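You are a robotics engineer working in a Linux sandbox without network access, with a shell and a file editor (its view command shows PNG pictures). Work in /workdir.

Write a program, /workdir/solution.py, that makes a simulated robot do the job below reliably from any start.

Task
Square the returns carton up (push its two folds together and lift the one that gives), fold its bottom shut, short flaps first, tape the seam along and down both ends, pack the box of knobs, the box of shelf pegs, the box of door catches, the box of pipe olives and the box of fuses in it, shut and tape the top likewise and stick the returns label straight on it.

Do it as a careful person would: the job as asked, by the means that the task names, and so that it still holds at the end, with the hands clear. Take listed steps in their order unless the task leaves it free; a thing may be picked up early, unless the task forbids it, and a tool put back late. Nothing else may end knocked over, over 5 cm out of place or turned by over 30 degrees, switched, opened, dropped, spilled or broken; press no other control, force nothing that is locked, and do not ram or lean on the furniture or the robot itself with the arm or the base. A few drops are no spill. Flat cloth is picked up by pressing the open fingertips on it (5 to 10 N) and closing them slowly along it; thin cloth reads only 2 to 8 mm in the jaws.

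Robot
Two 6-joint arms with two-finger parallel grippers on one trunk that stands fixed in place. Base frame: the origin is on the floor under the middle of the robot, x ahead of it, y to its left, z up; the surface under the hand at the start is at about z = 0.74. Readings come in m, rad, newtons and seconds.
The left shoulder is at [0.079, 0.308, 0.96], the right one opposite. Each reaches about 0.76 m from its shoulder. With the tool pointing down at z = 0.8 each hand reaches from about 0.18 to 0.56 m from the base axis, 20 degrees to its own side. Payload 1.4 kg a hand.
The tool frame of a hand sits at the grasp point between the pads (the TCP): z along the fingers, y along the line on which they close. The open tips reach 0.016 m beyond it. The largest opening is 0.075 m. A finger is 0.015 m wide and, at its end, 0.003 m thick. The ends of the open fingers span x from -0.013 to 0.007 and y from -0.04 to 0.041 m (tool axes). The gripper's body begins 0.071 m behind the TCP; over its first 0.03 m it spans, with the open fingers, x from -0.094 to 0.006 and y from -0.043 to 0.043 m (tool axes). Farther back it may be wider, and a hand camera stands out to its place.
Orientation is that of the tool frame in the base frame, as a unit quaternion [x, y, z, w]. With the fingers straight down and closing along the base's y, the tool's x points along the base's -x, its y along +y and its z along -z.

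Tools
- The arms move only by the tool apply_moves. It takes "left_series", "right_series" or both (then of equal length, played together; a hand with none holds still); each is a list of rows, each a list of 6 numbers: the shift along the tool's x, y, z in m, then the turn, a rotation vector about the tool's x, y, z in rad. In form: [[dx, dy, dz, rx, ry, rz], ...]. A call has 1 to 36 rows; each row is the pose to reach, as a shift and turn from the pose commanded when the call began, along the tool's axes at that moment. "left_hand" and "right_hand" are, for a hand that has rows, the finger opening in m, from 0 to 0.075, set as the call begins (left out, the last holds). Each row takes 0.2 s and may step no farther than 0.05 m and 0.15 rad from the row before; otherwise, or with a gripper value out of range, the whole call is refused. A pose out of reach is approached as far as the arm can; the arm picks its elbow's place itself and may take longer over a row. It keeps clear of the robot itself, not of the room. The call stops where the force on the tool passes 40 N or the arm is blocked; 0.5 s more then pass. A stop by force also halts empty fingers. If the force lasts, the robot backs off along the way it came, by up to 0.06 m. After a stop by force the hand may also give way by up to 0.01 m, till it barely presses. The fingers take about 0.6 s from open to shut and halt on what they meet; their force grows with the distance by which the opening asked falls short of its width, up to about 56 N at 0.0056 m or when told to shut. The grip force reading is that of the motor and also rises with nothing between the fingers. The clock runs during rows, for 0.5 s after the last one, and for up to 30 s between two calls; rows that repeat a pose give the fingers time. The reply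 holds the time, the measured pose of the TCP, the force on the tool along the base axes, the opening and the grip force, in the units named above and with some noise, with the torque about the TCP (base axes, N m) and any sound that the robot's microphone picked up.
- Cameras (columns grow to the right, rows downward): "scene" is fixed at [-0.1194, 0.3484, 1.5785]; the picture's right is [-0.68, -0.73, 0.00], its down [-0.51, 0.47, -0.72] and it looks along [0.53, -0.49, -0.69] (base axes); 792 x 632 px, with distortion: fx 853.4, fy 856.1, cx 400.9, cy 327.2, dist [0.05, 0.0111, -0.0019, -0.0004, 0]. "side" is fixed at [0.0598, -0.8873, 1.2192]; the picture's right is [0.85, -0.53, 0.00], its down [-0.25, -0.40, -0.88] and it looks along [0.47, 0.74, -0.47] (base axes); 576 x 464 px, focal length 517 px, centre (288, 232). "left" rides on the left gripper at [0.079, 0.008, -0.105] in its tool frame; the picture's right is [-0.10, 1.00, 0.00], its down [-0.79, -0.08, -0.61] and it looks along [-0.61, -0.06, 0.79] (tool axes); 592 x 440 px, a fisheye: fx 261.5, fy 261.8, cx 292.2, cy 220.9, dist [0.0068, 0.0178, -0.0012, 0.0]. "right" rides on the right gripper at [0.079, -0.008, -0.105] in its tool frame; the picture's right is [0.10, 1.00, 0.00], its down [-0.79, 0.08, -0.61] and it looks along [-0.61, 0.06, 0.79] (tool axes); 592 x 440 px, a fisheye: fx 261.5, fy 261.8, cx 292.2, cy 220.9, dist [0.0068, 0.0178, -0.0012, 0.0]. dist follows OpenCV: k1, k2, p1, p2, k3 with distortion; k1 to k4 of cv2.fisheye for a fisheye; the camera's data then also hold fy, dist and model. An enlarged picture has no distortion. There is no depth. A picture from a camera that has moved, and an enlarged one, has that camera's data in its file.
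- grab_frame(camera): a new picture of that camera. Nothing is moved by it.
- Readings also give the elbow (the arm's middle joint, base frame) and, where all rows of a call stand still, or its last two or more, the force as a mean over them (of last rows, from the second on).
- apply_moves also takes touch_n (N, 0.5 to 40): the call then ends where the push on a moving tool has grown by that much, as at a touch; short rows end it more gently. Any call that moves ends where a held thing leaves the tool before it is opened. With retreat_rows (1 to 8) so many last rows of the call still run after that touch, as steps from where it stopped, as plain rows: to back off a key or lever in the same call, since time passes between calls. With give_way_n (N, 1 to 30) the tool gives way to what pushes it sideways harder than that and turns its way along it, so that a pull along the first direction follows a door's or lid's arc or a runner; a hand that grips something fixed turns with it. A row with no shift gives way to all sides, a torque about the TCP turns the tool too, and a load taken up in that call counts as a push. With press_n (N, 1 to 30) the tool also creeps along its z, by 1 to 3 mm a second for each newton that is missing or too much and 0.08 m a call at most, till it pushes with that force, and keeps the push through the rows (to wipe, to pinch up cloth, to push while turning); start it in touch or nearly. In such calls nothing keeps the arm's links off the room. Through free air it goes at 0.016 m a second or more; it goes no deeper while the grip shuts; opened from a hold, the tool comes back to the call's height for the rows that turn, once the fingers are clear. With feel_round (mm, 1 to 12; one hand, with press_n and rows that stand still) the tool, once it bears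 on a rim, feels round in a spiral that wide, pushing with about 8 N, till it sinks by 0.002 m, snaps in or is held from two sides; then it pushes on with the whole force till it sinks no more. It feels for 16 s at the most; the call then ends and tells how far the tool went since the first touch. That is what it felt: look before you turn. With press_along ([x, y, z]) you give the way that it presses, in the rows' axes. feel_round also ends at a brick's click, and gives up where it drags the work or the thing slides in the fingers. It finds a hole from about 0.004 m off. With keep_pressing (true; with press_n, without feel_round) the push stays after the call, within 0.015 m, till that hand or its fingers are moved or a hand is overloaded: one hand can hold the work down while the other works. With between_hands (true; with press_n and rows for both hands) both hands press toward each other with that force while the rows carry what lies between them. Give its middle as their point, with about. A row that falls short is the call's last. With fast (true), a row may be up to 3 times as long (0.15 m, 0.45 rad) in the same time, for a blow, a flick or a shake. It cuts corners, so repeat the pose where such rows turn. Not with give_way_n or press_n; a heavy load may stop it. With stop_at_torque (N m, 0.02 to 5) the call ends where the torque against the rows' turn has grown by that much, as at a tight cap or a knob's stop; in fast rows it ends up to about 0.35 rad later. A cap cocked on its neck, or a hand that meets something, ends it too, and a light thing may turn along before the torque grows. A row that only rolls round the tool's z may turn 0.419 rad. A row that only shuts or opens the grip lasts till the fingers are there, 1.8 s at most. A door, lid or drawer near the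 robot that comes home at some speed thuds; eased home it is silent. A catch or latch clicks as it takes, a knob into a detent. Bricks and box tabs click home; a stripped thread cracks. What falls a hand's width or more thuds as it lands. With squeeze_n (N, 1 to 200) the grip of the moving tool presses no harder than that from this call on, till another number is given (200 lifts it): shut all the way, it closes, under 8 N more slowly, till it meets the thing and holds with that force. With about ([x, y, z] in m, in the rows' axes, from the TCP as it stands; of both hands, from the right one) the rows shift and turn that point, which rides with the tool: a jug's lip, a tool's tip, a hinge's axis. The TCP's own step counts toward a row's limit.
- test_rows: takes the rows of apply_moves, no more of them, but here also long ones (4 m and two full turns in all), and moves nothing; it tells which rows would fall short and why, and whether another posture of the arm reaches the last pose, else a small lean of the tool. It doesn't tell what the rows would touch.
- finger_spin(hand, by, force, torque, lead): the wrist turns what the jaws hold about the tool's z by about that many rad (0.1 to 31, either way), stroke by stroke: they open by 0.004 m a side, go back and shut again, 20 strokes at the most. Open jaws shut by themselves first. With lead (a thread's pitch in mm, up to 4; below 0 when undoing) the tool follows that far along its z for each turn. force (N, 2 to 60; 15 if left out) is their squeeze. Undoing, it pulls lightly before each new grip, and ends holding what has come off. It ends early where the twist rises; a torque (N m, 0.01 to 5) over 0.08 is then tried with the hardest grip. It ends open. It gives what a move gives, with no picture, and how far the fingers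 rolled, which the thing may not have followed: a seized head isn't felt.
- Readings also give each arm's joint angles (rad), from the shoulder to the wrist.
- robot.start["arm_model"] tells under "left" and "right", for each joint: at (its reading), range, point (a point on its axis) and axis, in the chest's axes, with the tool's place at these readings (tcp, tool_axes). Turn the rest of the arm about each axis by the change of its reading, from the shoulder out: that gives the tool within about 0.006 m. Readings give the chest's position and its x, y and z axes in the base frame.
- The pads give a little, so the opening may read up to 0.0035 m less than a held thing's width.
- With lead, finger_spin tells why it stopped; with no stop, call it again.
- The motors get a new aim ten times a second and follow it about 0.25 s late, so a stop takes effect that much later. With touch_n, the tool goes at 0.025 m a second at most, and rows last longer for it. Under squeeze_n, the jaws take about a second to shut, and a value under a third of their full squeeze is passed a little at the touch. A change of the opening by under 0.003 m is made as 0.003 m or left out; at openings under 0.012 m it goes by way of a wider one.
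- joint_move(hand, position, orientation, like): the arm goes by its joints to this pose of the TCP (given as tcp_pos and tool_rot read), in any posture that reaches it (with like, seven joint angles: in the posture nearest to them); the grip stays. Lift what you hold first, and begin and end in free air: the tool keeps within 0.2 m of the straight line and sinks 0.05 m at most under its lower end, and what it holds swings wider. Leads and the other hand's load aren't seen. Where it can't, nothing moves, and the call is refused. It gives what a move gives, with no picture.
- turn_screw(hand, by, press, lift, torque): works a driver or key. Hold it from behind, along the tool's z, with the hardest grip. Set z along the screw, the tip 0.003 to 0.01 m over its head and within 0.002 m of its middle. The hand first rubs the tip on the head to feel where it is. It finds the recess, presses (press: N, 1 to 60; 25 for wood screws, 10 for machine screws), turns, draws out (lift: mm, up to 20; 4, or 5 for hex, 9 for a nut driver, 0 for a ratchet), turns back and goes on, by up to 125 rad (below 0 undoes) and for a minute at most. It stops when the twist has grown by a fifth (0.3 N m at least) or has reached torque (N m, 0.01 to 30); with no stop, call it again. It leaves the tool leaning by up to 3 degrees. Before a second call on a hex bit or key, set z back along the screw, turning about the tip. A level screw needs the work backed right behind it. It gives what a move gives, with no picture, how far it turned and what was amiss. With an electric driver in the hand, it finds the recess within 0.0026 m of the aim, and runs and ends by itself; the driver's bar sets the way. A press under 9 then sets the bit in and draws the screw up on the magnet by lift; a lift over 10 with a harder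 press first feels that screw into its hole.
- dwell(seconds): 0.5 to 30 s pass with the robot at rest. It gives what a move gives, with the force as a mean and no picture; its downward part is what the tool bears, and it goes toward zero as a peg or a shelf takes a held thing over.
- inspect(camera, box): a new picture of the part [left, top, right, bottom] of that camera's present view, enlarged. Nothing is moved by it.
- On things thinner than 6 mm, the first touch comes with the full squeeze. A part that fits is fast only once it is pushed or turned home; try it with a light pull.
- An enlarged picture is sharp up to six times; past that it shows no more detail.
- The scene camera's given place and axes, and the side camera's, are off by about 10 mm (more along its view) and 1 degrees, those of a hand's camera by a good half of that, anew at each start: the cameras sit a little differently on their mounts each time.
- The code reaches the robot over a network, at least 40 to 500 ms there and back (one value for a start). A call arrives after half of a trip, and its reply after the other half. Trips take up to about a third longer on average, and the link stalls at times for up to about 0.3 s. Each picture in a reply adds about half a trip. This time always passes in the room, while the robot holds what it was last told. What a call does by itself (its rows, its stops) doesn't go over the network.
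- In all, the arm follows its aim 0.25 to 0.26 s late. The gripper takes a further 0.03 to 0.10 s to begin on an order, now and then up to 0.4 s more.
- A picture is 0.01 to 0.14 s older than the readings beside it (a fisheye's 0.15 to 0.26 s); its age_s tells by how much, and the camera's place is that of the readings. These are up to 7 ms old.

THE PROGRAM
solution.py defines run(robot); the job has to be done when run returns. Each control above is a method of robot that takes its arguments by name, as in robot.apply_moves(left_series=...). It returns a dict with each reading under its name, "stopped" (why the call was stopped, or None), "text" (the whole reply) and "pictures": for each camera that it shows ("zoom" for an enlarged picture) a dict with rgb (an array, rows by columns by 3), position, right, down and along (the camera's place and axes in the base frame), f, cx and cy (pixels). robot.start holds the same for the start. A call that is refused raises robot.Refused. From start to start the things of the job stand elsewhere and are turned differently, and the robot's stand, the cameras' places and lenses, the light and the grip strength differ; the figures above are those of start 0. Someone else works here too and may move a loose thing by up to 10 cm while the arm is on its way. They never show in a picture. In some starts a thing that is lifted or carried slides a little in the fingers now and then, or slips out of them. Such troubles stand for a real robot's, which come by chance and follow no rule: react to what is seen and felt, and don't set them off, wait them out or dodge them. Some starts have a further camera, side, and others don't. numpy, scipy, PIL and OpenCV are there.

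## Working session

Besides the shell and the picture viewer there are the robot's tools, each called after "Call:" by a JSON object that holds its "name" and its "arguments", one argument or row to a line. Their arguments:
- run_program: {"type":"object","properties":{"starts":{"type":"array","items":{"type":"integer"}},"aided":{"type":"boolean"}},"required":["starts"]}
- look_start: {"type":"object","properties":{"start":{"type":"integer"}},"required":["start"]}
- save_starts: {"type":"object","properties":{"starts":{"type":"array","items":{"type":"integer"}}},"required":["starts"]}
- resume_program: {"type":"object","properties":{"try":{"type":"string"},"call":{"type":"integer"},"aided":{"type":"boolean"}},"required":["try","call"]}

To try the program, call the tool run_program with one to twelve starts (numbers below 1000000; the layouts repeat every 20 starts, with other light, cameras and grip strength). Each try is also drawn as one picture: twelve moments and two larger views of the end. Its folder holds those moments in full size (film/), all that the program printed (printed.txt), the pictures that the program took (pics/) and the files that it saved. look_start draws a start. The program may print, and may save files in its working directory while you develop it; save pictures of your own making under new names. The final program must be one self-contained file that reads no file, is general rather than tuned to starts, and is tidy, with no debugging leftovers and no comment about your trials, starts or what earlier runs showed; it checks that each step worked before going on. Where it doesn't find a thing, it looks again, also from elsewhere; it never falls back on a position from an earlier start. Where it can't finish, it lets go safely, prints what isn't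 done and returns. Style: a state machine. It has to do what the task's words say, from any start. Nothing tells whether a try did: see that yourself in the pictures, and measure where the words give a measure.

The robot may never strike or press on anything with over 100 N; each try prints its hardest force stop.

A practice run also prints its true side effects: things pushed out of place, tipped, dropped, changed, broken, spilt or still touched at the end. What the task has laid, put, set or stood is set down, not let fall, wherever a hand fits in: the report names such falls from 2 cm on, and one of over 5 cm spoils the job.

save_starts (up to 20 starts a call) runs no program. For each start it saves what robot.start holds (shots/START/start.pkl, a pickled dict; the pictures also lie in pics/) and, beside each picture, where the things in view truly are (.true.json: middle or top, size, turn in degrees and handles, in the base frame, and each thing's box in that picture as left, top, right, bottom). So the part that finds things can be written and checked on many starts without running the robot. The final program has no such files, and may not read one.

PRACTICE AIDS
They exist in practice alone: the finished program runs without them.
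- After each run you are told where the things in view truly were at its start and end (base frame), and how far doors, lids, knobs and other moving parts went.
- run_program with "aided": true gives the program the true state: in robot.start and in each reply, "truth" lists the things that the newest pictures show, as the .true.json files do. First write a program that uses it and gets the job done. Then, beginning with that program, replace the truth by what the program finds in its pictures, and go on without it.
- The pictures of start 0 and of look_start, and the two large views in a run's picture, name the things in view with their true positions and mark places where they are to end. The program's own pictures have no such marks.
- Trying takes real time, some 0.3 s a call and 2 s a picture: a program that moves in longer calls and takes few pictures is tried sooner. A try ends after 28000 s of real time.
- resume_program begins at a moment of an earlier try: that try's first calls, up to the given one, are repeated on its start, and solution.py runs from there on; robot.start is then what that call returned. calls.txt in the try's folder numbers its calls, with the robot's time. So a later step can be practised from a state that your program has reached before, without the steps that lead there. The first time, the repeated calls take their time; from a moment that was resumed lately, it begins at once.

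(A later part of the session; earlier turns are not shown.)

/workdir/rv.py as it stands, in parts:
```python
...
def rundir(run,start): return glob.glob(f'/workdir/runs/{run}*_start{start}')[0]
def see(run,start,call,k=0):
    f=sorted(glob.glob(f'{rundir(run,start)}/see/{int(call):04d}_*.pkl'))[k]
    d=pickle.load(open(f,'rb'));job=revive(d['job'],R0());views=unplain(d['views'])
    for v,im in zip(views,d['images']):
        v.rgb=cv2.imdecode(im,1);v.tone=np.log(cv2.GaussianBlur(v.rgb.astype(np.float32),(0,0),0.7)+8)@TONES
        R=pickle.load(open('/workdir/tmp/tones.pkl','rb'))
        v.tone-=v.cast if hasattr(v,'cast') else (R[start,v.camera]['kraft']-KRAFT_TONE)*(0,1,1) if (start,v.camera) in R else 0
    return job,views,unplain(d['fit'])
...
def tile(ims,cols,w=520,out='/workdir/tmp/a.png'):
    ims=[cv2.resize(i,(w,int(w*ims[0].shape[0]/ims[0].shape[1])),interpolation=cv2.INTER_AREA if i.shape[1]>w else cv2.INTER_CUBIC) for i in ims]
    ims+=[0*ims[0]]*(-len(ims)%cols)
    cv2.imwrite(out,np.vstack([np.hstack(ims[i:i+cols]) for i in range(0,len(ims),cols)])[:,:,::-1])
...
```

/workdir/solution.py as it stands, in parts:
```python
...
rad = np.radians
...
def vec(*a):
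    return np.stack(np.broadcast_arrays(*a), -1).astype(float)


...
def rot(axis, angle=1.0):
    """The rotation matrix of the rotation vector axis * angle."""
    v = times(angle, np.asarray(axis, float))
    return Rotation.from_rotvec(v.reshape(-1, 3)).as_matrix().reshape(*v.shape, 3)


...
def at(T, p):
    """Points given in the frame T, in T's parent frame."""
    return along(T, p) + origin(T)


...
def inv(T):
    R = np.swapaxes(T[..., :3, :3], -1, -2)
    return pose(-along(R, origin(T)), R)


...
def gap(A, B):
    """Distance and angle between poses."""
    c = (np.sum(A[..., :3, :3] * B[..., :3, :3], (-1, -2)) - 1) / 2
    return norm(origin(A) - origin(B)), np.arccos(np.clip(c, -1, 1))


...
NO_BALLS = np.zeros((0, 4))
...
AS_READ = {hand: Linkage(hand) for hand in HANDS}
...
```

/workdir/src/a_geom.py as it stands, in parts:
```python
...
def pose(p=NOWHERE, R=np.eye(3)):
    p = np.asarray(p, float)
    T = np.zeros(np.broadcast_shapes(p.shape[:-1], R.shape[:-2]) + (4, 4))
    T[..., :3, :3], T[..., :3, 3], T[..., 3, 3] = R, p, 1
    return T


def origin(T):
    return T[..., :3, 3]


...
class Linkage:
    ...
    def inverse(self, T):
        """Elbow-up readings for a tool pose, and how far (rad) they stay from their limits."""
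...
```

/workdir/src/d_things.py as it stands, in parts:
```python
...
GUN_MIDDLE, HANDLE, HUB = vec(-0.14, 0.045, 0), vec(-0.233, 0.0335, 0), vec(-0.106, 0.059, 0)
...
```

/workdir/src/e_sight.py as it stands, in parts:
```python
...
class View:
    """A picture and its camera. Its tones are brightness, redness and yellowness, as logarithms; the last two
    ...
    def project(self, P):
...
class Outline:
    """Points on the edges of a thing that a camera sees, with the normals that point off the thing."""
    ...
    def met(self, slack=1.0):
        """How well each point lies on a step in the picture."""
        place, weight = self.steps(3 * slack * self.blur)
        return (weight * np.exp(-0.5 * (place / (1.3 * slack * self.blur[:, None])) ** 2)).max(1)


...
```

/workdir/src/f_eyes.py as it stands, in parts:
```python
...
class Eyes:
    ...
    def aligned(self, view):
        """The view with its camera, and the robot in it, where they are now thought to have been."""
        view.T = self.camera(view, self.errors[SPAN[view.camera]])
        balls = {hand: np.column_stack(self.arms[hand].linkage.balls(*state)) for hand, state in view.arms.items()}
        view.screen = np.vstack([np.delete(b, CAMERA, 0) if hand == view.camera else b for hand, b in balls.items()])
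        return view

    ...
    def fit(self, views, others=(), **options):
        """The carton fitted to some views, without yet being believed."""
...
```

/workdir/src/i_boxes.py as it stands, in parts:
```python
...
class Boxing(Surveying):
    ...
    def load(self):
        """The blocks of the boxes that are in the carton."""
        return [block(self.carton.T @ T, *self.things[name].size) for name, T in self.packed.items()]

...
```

View /workdir/tmp/a.png

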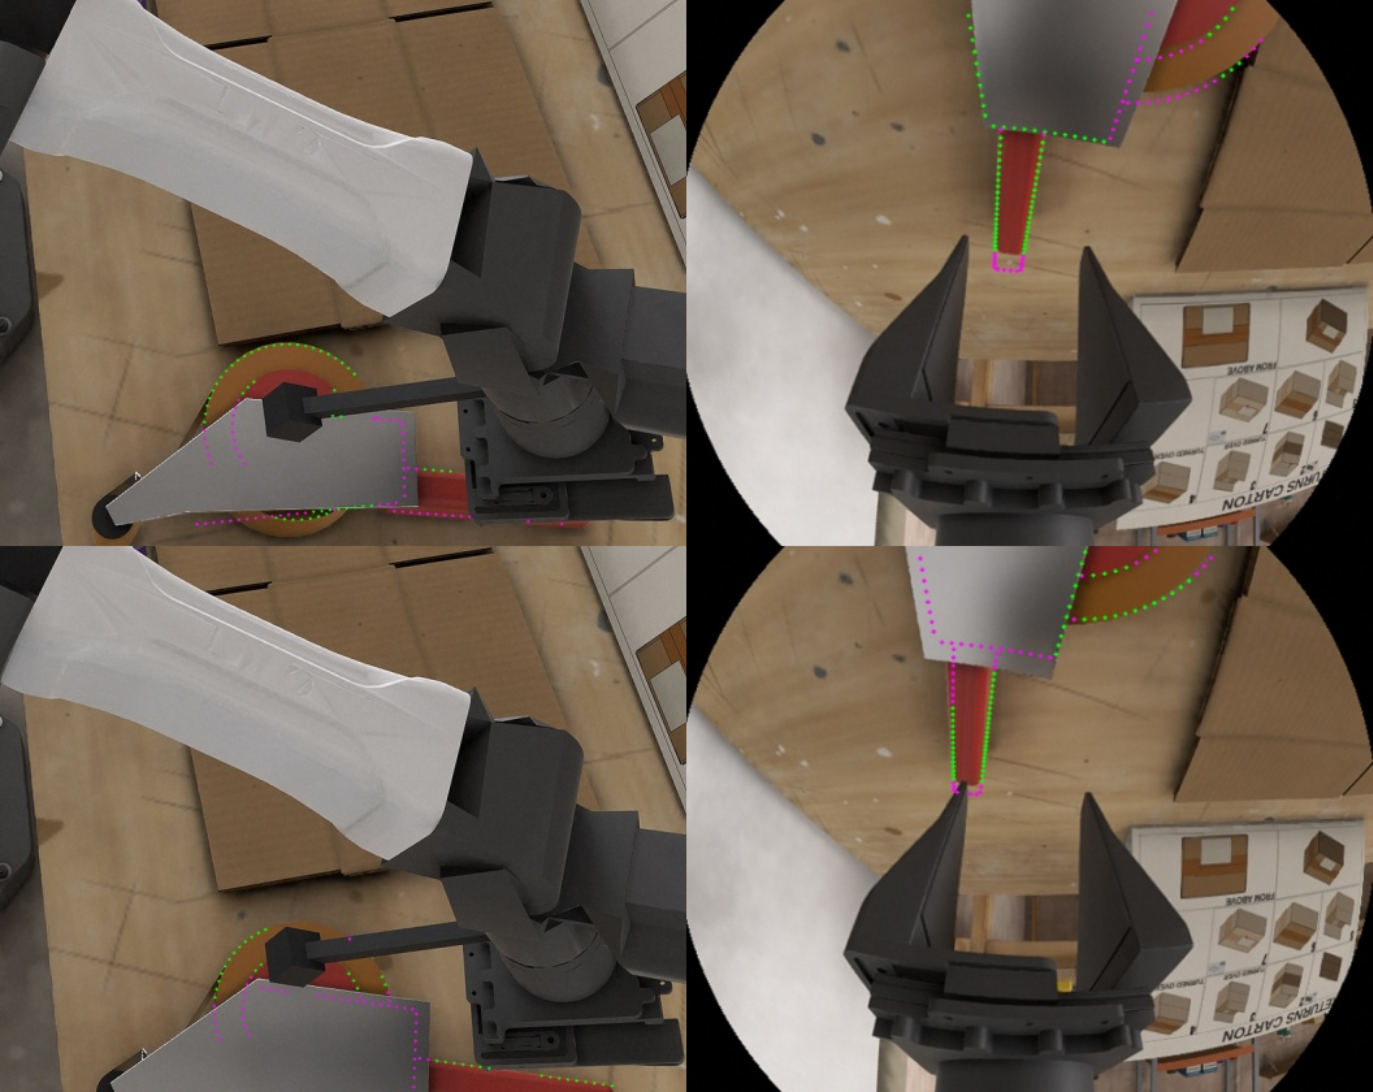

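```bash
cd /workdir && cat tmp/c1.py | head -30; sed -n 1,60p src/e_sight.py; sed -n 1,75p src/f_eyes.py | grep -n -A26 "def take"; cat runs/093_start28/pics/086_right.json | head -c 600; cat lib.py | head
```

```text
from rv import *
import rv,devlib as D
rv.note=lambda *a:None
def hs(t): return f"{t[0]:.1f}/{deg(np.arctan2(t[2],t[1])):3.0f}/{np.hypot(t[1],t[2]):.2f}"
R={}
for d in sorted(glob.glob('/workdir/runs/06[012]_start*')):
    if not os.path.exists(d+'/survey.pkl'): continue
    s=int(d.split('start')[1]);dd=pickle.load(open(d+'/survey.pkl','rb'));job=revive(dd['job'],R0());views=unplain(dd['views'])
    for v,im in zip(views,dd['images']):
        v.rgb=cv2.imdecode(im,1);v.tone=np.log(cv2.GaussianBlur(v.rgb.astype(np.float32),(0,0),0.7)+8)@TONES;job.eyes.aligned(v)
    c=job.carton;T=D.truth(s%20)
    P=at(level(c.T,TABLE),ground((-.22,.22),(-.2,.2),0,.01).reshape(-1,3));P=P[(off_blocks(P,c.blocks())>0.012)&(off_blocks(P,c.blocks())<0.06)]
    K=at(level(c.T,TABLE+.011),ground((-.18,.18),(-.11,.11),0,.01).reshape(-1,3))
    o=f'{s:3d}'
    for cam in('scene','side','left','right'):
        V=[v for v in views if v.camera==cam]
        if not V: o+=' |'+' '*30;continue
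        def med(P,B=()):
            t=np.vstack([t[k] for t,k in (v.sample(P,B) for v in V)]);return np.median(t,0) if len(t) else np.zeros(3)
        w,k=med(P,c.blocks()),med(K);r={'wood':w,'kraft':k}
        for n in BOXES:
            t=T['box of '+n];B=Box(n).placed(lying(*t['centre'],rad(t['yaw'])));Q=at(B.T,ground((-.85,.85),(-.85,.85),1,.1).reshape(-1,3)*B.size/2)
            r[n]=np.vstack([t[k] for t,k in (v.sample(Q) for v in V)])
        A=np.vstack([r[n] for n in BOXES]);A=A[A[:,0]>np.percentile(A[:,0],80)] if len(A) else np.zeros((1,3));r['white']=np.median(A,0)
        R[s,cam]=r;o+=f' | {hs(w)} k{hs(k)[4:]} w{r["white"][1]:+.2f}{r["white"][2]:+.2f}'
    print(o)
pickle.dump(R,open('/workdir/tmp/tones.pkl','wb'))


# ----------------------------------------------------------------------------
# Pictures, and the outlines of things in them.
# ----------------------------------------------------------------------------
TONES = np.array([[1 / 3, 1, 0.5], [1 / 3, -1, 0.5], [1 / 3, 0, -1]], np.float32)
EDGES = [(a, b, sa, sb) for a, b in ((0, 1), (1, 2), (0, 2)) for sa in (-1, 1) for sb in (-1, 1)]


def screened(eye, P, blocks, slack=0.003):
    """Which points lie behind one of some blocks, as seen from an eye or from one eye each."""
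    far = norm(P - eye)
    out = np.zeros(far.shape, bool)
    for T, half in blocks:
        start, way = (eye - origin(T)) @ T[:3, :3], unit(P - eye) @ T[:3, :3] + 1e-12
        a, b = (-half - start) / way, (half - start) / way
        enter, leave = np.minimum(a, b).max(-1), np.maximum(a, b).min(-1)
        out |= (enter + 2e-4 < leave) & (enter > 0) & (enter < far - slack)
    return out


def behind(eye, P, middles, radii):
    """Which points lie behind one of some balls, as an eye sees them."""
    to = middles - eye
    ahead = to @ unit(P - eye).T
    return ((ahead > 0) & (ahead < norm(P - eye)) & (ahead ** 2 > (dot(to, to) - radii ** 2)[..., None])).any(-2)


class View:
    """A picture and its camera. Its tones are brightness, redness and yellowness, as logarithms; the last two
    give a colour's hue and strength."""

    def __init__(self, picture, camera):
        self.camera = camera
        R = np.column_stack([picture[key] for key in ("right", "down", "along")])
        self.T = self.given = pose(picture["position"], Rotation.from_matrix(R).as_matrix())
        self.f = vec(picture["f"], picture.get("fy", picture["f"]))
        self.centre = vec(picture["cx"], picture["cy"])
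        self.fisheye = picture.get("model") == "fisheye"
        self.dist = np.array(picture.get("dist", np.zeros(5)), float)
        self.size = vec(*picture["rgb"].shape[1::-1])
        self.tone = np.log(cv2.GaussianBlur(picture["rgb"].astype(np.float32), (0, 0), 0.7) + 8) @ TONES
        self.screen = NO_BALLS
        self.rgb = picture["rgb"]  # DEV

    def project(self, P):
        x, y, z = np.moveaxis((P - origin(self.T)) @ self.T[:3, :3], -1, 0)
        k = self.dist
        if self.fisheye:
            r = np.hypot(x, y) + 1e-12
            t = np.arctan2(r, z)
            s = t * (1 + t * t * (k[0] + t * t * (k[1] + t * t * (k[2] + t * t * k[3])))) / r
            a, b = x * s, y * s
        else:
            a, b = x / np.maximum(z, 1e-3), y / np.maximum(z, 1e-3)
            r2 = np.minimum(a * a + b * b, 1.5)
            s = 1 + r2 * (k[0] + r2 * (k[1] + r2 * k[4]))
            a, b = a * s + 2 * k[2] * a * b + k[3] * (r2 + 2 * a * a), b * s + k[2] * (r2 + 2 * b * b) + 2 * k[3] * a * b
        return np.stack([a, b], -1) * self.f + self.centre

60:    def take(self, camera, P=None):
61-        """A new view; with some points, an enlarged one that holds them."""
62-        if P is None:
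63-            reply = self.motion.robot.grab_frame(camera=camera)
64-        else:
65-            whole = self.aligned(self.fixed[camera])
66-            uv = whole.project(P)
67-            middle = np.clip((uv.min(0) + uv.max(0)) / 2, 0, whole.size)
68-            half = whole.size * np.clip((np.ptp(uv, axis=0) / whole.size).max() / 2 + 0.06, 0.1, 0.5)
69-            middle = np.clip(middle, half, whole.size - half)
70-            reply = self.motion.robot.inspect(camera=camera, box=[int(v) for v in (*middle - half, *middle + half)])
71-        self.truth = {t["name"]: t for t in reply.get("truth", [])}  # DEV
72-        return self.view(next(iter(reply["pictures"].values())), camera)
73-
74-    def view(self, picture, camera):
75-        view = View(picture, camera)
{"position": [0.5214, -0.3957, 1.004], "right": [0.9553, -0.277, 0.1034], "down": [-0.2952, -0.8732, 0.3877], "along": [-0.0171, -0.4009, -0.9159], "f": 261.5, "cx": 292.2, "cy": 220.9, "fy": 261.8, "dist": [0.0068, 0.0178, -0.0012, 0.0], "model": "fisheye", "age_s": 0.203}import glob
for _f in sorted(glob.glob('/workdir/src/[a-y]_*.py')): exec(compile(open(_f).read(),_f,'exec'))
```

```bash
cd /workdir && sed -n 74,104p src/f_eyes.py; cat rv.py | head -40; ls runs/093_start28/*.pkl runs/092_start534/*.pkl | tr '\n' ' '; grep -n "TRUTH" runs/093_start*/trace.txt | cut -c1-220 | awk -F: '{print $1, $3,$4,$5,$6,$7,$8,$9,$10}' | cut -c1-200
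```

```text
    def view(self, picture, camera):
        view = View(picture, camera)
        view.tone -= self.casts.get(camera, 0)
        view.cast = self.casts.get(camera, 0)  # DEV
        view.arms = {hand: (arm.joints, arm.width, arm.held) for hand, arm in self.arms.items()}
        if camera in HANDS:
            view.mounted = inv(self.arms[camera].reported) @ view.given
        view.call = self.motion.calls()  # DEV
        return self.aligned(view)

    def balance(self, views):
        """Takes each camera's colour cast, as the flat carton shows it, out of these views and all later ones."""
        P = raised(level(self.carton.T, TABLE), 0.011) @ pose(ground((-0.18, 0.18), (-0.11, 0.11), 0, 0.01))
        for camera in {view.camera for view in views}:
            own = [view for view in views if view.camera == camera]
            tones = np.vstack([tones[seen] for tones, seen in (view.sample(origin(P)) for view in own)])
            self.casts[camera] = (np.median(tones, 0) - KRAFT_TONE) * (0, 1, 1) if len(tones) > 100 else NOWHERE
            for view in own:
                view.tone -= self.casts[camera]
                view.cast = self.casts[camera]  # DEV

    @staticmethod
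    def camera(view, errors):
        if view.camera in HANDS:
            return Linkage(view.camera, errors).camera(view.arms[view.camera][0], view.mounted)
        return nudged(view.given, errors)

    def aligned(self, view):
        """The view with its camera, and the robot in it, where they are now thought to have been."""
        view.T = self.camera(view, self.errors[SPAN[view.camera]])
        balls = {hand: np.column_stack(self.arms[hand].linkage.balls(*state)) for hand, state in view.arms.items()}
"""review helpers: from rv import *; job,views,fit=see('051',5,'0036')"""
import sys,os,glob,pickle
sys.path.insert(0,'/workdir')
exec(''.join(open(f).read() for f in sorted(glob.glob('/workdir/src/*.py'))))
def note(*a): print(*a)
class R0:
    Refused=Exception
def rundir(run,start): return glob.glob(f'/workdir/runs/{run}*_start{start}')[0]
def see(run,start,call,k=0):
    f=sorted(glob.glob(f'{rundir(run,start)}/see/{int(call):04d}_*.pkl'))[k]
    d=pickle.load(open(f,'rb'));job=revive(d['job'],R0());views=unplain(d['views'])
    for v,im in zip(views,d['images']):
        v.rgb=cv2.imdecode(im,1);v.tone=np.log(cv2.GaussianBlur(v.rgb.astype(np.float32),(0,0),0.7)+8)@TONES
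        R=pickle.load(open('/workdir/tmp/tones.pkl','rb'))
        v.tone-=v.cast if hasattr(v,'cast') else (R[start,v.camera]['kraft']-KRAFT_TONE)*(0,1,1) if (start,v.camera) in R else 0
    return job,views,unplain(d['fit'])
def cp(run,start,call): return revive(pickle.load(open(glob.glob(f'{rundir(run,start)}/cp_{int(call):04d}_*')[0],'rb'))['job'],R0())
def tile(ims,cols,w=520,out='/workdir/tmp/a.png'):
    ims=[cv2.resize(i,(w,int(w*ims[0].shape[0]/ims[0].shape[1])),interpolation=cv2.INTER_AREA if i.shape[1]>w else cv2.INTER_CUBIC) for i in ims]
    ims+=[0*ims[0]]*(-len(ims)%cols)
    cv2.imwrite(out,np.vstack([np.hstack(ims[i:i+cols]) for i in range(0,len(ims),cols)])[:,:,::-1])
def mark(im,uv,c=(0,255,0),s=1,o=(0,0),r=2):
    for p in np.reshape(uv,(-1,2)): cv2.circle(im,tuple((((p-o+0.5)*s-0.5)*16).astype(int).tolist()),int(16*r),c,-1,cv2.LINE_AA,4)
def pic(run,start,call):
    d=rundir(run,start);calls=[int(l.split()[0]) for l in open(d+'/calls.txt') if 'grab_frame' in l or 'inspect' in l]
    fs=sorted(glob.glob(d+'/pics/*.png'),key=lambda f:int(os.path.basename(f).split('_')[0]))[-len(calls):]
    return cv2.imread(fs[calls.index(call)])[:,:,::-1].copy()
runs/092_start534/cp_0000_SURVEY.pkl runs/092_start534/cp_0070_CLEAR.pkl runs/092_start534/cp_0140_SQUARE.pkl runs/092_start534/cp_0164_STAND.pkl runs/092_start534/cp_0186_BOTTOM_SHORT.pkl runs/092_start534/cp_0238_BOTTOM_LONG.pkl runs/092_start534/cp_0293_BOTTOM_LONG.pkl runs/092_start534/cp_0299_BOTTOM_LONG.pkl runs/092_start534/cp_0340_BOTTOM_LONG.pkl runs/092_start534/cp_0346_BOTTOM_LONG.pkl runs/092_start534/cp_0386_BOTTOM_LONG.pkl runs/092_start534/cp_0392_BOTTOM_LONG.pkl runs/092_start534/cp_0427_BOTTOM_TAPE.pkl runs/092_start534/cp_0574_BOTTOM_TAPE.pkl runs/092_start534/cp_0580_BOTTOM_TAPE.pkl runs/092_start534/cp_0595_TURN.pkl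 runs/092_start534/cp_0625_TURN.pkl runs/092_start534/cp_0635_TURN.pkl runs/092_start534/cp_0645_TURN.pkl runs/092_start534/cp_0655_TURN.pkl runs/092_start534/cp_0663_PACK.pkl runs/092_start534/cp_0663_TURN.pkl runs/092_start534/cp_0673_PACK.pkl runs/092_start534/cp_0681_PACK.pkl runs/092_start534/cp_0838_PACK.pkl runs/092_start534/cp_0883_PACK.pkl runs/092_start534/cp_0926_PACK.pkl runs/092_start534/cp_0953_PACK.pkl runs/092_start534/cp_0979_PACK.pkl runs/092_start534/cp_0979_TOP_SHORT.pkl runs/092_start534/cp_1031_TOP_LONG.pkl runs/092_start534/cp_1083_TOP_TAPE.pkl runs/092_start534/cp_1142_TOP_TAPE.pkl runs/092_start534/cp_1148_TOP_TAPE.pkl runs/092_start534/cp_1189_TOP_TAPE.pkl runs/092_start534/cp_1195_TOP_TAPE.pkl runs/092_start534/cp_1236_TOP_TAPE.pkl runs/092_start534/cp_1244_TOP_TAPE.pkl runs/092_start534/cp_1287_TOP_TAPE.pkl runs/092_start534/cp_1293_TOP_TAPE.pkl runs/092_start534/cp_1334_TOP_TAPE.pkl runs/092_start534/cp_1340_TOP_TAPE.pkl runs/092_start534/cp_1381_TOP_TAPE.pkl runs/092_start534/cp_1387_TOP_TAPE.pkl runs/092_start534/cp_1428_TOP_TAPE.pkl runs/092_start534/cp_1434_TOP_TAPE.pkl runs/092_start534/survey.pkl runs/093_start28/cp_0083_STOW.pkl runs/093_start28/cp_0304_STOW.pkl runs/093_start28/cp_0333_STOW.pkl runs/093_start28/cp_0554_STOW.pkl runs/093_start28/survey.pkl runs/093_start10/trace.txt TRUTH [{'name'  'red tape gun', 'centre'  [0.411, -0.801, 0.769], 'size'  [0.307, 0.125, 0.058], 'yaw'  -13.0, 'tilt'  0, 'foot_top_z'  [0.74, 0.798], 'handles'  [[0.316, -0
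runs/093_start10/trace.txt TRUTH [{'name'  'red tape gun', 'centre'  [0.411, -0.801, 0.769], 'size'  [0.307, 0.125, 0.058], 'yaw'  -13.0, 'tilt'  0, 'foot_top_z'  [0.74, 0.798], 'handles'  [[0.316, -0
runs/093_start10/trace.txt TRUTH [{'name'  'red tape gun', 'centre'  [0.415, -0.57, 0.767], 'size'  [0.307, 0.125, 0.058], 'yaw'  -169.0, 'tilt'  176, 'foot_top_z'  [0.727, 0.808], 'handles'  [[0.51, 
runs/093_start10/trace.txt TRUTH [{'name'  'red tape gun', 'centre'  [0.415, -0.57, 0.767], 'size'  [0.307, 0.125, 0.058], 'yaw'  -169.0, 'tilt'  176, 'foot_top_z'  [0.727, 0.808], 'handles'  [[0.51, 
runs/093_start16/trace.txt TRUTH [{'name'  'red tape gun', 'centre'  [0.385, -0.722, 0.789], 'size'  [0.307, 0.125, 0.058], 'yaw'  -36.0, 'tilt'  90, 'foot_top_z'  [0.676, 0.903], 'handles'  [[0.309, 
runs/093_start16/trace.txt TRUTH [{'name'  'red tape gun', 'centre'  [0.385, -0.722, 0.789], 'size'  [0.307, 0.125, 0.058], 'yaw'  -36.0, 'tilt'  90, 'foot_top_z'  [0.676, 0.903], 'handles'  [[0.309, 
runs/093_start16/trace.txt TRUTH [{'name'  'red tape gun', 'centre'  [0.385, -0.722, 0.789], 'size'  [0.307, 0.125, 0.058], 'yaw'  -36.0, 'tilt'  90, 'foot_top_z'  [0.676, 0.903], 'handles'  [[0.309, 
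runs/093_start16/trace.txt TRUTH [{'name'  'red tape gun', 'centre'  [0.385, -0.722, 0.789], 'size'  [0.307, 0.125, 0.058], 'yaw'  -36.0, 'tilt'  90, 'foot_top_z'  [0.676, 0.903], 'handles'  [[0.309, 
runs/093_start28/trace.txt TRUTH [{'name'  'red tape gun', 'centre'  [0.463, -0.538, 0.767], 'size'  [0.307, 0.125, 0.058], 'yaw'  165.0, 'tilt'  175, 'foot_top_z'  [0.726, 0.809], 'handles'  [[0.549,
runs/093_start28/trace.txt TRUTH [{'name'  'red tape gun', 'centre'  [0.461, -0.626, 0.767], 'size'  [0.307, 0.125, 0.058], 'yaw'  154.0, 'tilt'  174, 'foot_top_z'  [0.725, 0.81], 'handles'  [[0.537, 
runs/093_start28/trace.txt TRUTH [{'name'  'red tape gun', 'centre'  [0.46, -0.636, 0.767], 'size'  [0.307, 0.125, 0.058], 'yaw'  153.0, 'tilt'  175, 'foot_top_z'  [0.725, 0.81], 'handles'  [[0.535, -
runs/093_start28/trace.txt TRUTH [{'name'  'red tape gun', 'centre'  [0.442, -0.715, 0.767], 'size'  [0.307, 0.125, 0.058], 'yaw'  142.0, 'tilt'  176, 'foot_top_z'  [0.728, 0.807], 'handles'  [[0.504,
runs/093_start33/trace.txt TRUTH [{'name'  'red tape gun', 'centre'  [0.433, -0.599, 0.789], 'size'  [0.307, 0.125, 0.058], 'yaw'  -76.0, 'tilt'  90, 'foot_top_z'  [0.676, 0.903], 'handles'  [[0.411, 
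runs/093_start33/trace.txt TRUTH [{'name'  'red tape gun', 'centre'  [0.433, -0.599, 0.789], 'size'  [0.307, 0.125, 0.058], 'yaw'  -76.0, 'tilt'  90, 'foot_top_z'  [0.676, 0.903], 'handles'  [[0.411, 
runs/093_start33/trace.txt TRUTH [{'name'  'red tape gun', 'centre'  [0.43, -0.593, 0.789], 'size'  [0.307, 0.125, 0.058], 'yaw'  -76.0, 'tilt'  90, 'foot_top_z'  [0.676, 0.903], 'handles'  [[0.407, -
runs/093_start33/trace.txt TRUTH [{'name'  'red tape gun', 'centre'  [0.43, -0.593, 0.789], 'size'  [0.307, 0.125, 0.058], 'yaw'  -76.0, 'tilt'  90, 'foot_top_z'  [0.676, 0.903], 'handles'  [[0.407, -
runs/093_start36/trace.txt TRUTH [{'name'  'red tape gun', 'centre'  [0.592, -0.633, 0.769], 'size'  [0.307, 0.125, 0.058], 'yaw'  -17.0, 'tilt'  0, 'foot_top_z'  [0.74, 0.798], 'handles'  [[0.498, -0
runs/093_start36/trace.txt TRUTH [{'name'  'red tape gun', 'centre'  [0.592, -0.633, 0.769], 'size'  [0.307, 0.125, 0.058], 'yaw'  -17.0, 'tilt'  0, 'foot_top_z'  [0.74, 0.798], 'handles'  [[0.498, -0
runs/093_start36/trace.txt TRUTH [] believed False [ 0.285 -0.587  0.769] -13.161544741785375       
runs/093_start36/trace.txt TRUTH [] believed False [ 0.285 -0.587  0.769] -13.161544741785375       
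runs/093_start5/trace.txt TRUTH [{'name'  'red tape gun', 'centre'  [0.453, -0.64, 0.769], 'size'  [0.307, 0.125, 0.058], 'yaw'  26.0, 'tilt'  0, 'foot_top_z'  [0.74, 0.798], 'handles'  [[0.377, -0.69
runs/093_start5/trace.txt TRUTH [{'name'  'red tape gun', 'centre'  [0.453, -0.64, 0.769], 'size'  [0.307, 0.125, 0.058], 'yaw'  26.0, 'tilt'  0, 'foot_top_z'  [0.74, 0.798], 'handles'  [[0.377, -0.69
runs/093_start5/trace.txt TRUTH [{'name'  'red tape gun', 'centre'  [0.602, -0.686, 0.866], 'size'  [0.307, 0.125, 0.058], 'yaw'  -92.0, 'tilt'  53, 'foot_top_z'  [0.729, 1.004], 'handles'  [[0.593, -
runs/093_start5/trace.txt TRUTH [{'name'  'red tape gun', 'centre'  [0.548, -0.678, 0.84], 'size'  [0.307, 0.125, 0.058], 'yaw'  -117.0, 'tilt'  34, 'foot_top_z'  [0.732, 0.948], 'handles'  [[0.575, -
```

```bash
cd /workdir && cat > tmp/ug.py <<'E'
import sys;sys.path.insert(0,'/workdir')
from rv import *
import json
def pairs(run,start,call,lo,hi):
    """(job, [fixed..., right]) for the find looks among picture numbers lo..hi"""
    job,views,_=see(run,start,call);v0=[v for v in views if v.camera=='right'][0];d=rundir(run,start)
    fs=sorted(glob.glob(d+'/pics/*.png'),key=lambda f:int(os.path.basename(f).split('_')[0]));out=[]
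    def mk(f,cam):
        p=json.load(open(f[:-3]+'json'));p['rgb']=cv2.imread(f)[:,:,::-1].copy();v=View(p,cam);v.tone-=job.eyes.casts.get(cam,0);v.name=os.path.basename(f);return v
    for i,f in enumerate(fs):
        n=int(os.path.basename(f).split('_')[0])
        if lo<=n<=hi and f.endswith('right.png') and (fs[i-1].endswith('scene.png') or fs[i-1].endswith('side.png')):
            V=[mk(g,g.split('_')[-1][:-4]) for g in fs[i-2:i+1] if g==f or g.endswith(('scene.png','side.png'))]
            r=V[-1];r.mounted=v0.mounted;Q=AS_READ['right'].inverse(r.given@inv(r.mounted))[0]
            for v in V:
                v.arms=dict(v0.arms);v.arms['right']=(Q,v0.arms['right'][1],NO_BALLS);job.eyes.aligned(v)
            out.append(V)
    return job,out
def drawn(fit,views,others=()):
    ims=[]
    for v in views:
        match=[T for T in fit.cameras if gap(T,v.T)[0]<0.06 and gap(T,v.T)[1]<0.25] if hasattr(fit,'cameras') else [v.T]
        if not match: continue
        T0,v.T=v.T,match[0];O=Outline(v,getattr(fit,'thing',fit),others,spacing=4);v.T=T0
        if not len(O.uv): continue
        c=O.uv.mean(0);h=max(np.ptp(O.uv,axis=0).max()*0.65,40);s=400/(2*h)
        im=cv2.warpAffine(v.rgb,np.array([[s,0,200-s*c[0]],[0,s,200-s*c[1]]]),(400,400),flags=cv2.INTER_CUBIC)
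        for p,k in zip((O.uv-c)*s+200,O.met()): cv2.circle(im,tuple((p*16).astype(int).tolist()),20,(0,255,0) if k>0.3 else (255,0,255),-1,cv2.LINE_AA,4)
        ims.append(im)
    return ims
E
cat > tmp/ug1.py <<'E'
from ug import *
job,S=pairs('093',28,57,70,95)
c=vec(0.463,-0.525,0.767);R=rot(Z,rad(167))@rot(Y,rad(-4))@rot(X,math.pi)
G=pose(c,R)@pose(-vec(-0.1415,0.0505,0))
print(at(G,HANDLE))
ims=[]
for V in S[:6]:
    v=V[-1];print(v.name,origin(v.T).round(2))
    e1,e2=np.meshgrid(np.arange(-0.32,0.04,0.0005),np.arange(0.13,-0.03,-0.0005))
    uv=v.project(at(G,np.stack([e1,e2,0*e1-0.029],-1))).astype(np.float32)
    im=cv2.remap(v.rgb,uv,None,cv2.INTER_CUBIC)
    for x in np.arange(-0.3,0.04,0.05): cv2.line(im,(int((x+0.32)/0.0005),0),(int((x+0.32)/0.0005),320),(0,255,255),1)
    for y in (0,0.05,0.1): cv2.line(im,(0,int((0.13-y)/0.0005)),(720,int((0.13-y)/0.0005)),(0,255,255),1)
    ims.append(im)
tile(ims,2,720)
E
cd tmp && ../py ug1.py
```

```text
[ 0.54811352 -0.56209717  0.76061728]
074_right.png [ 0.46 -0.52  0.99]
078_right.png [ 0.53 -0.5   0.99]
082_right.png [ 0.47 -0.53  1.  ]
086_right.png [ 0.52 -0.39  1.  ]
090_right.png [ 0.51 -0.63  0.99]
094_right.png [ 0.48 -0.55  1.01]
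```

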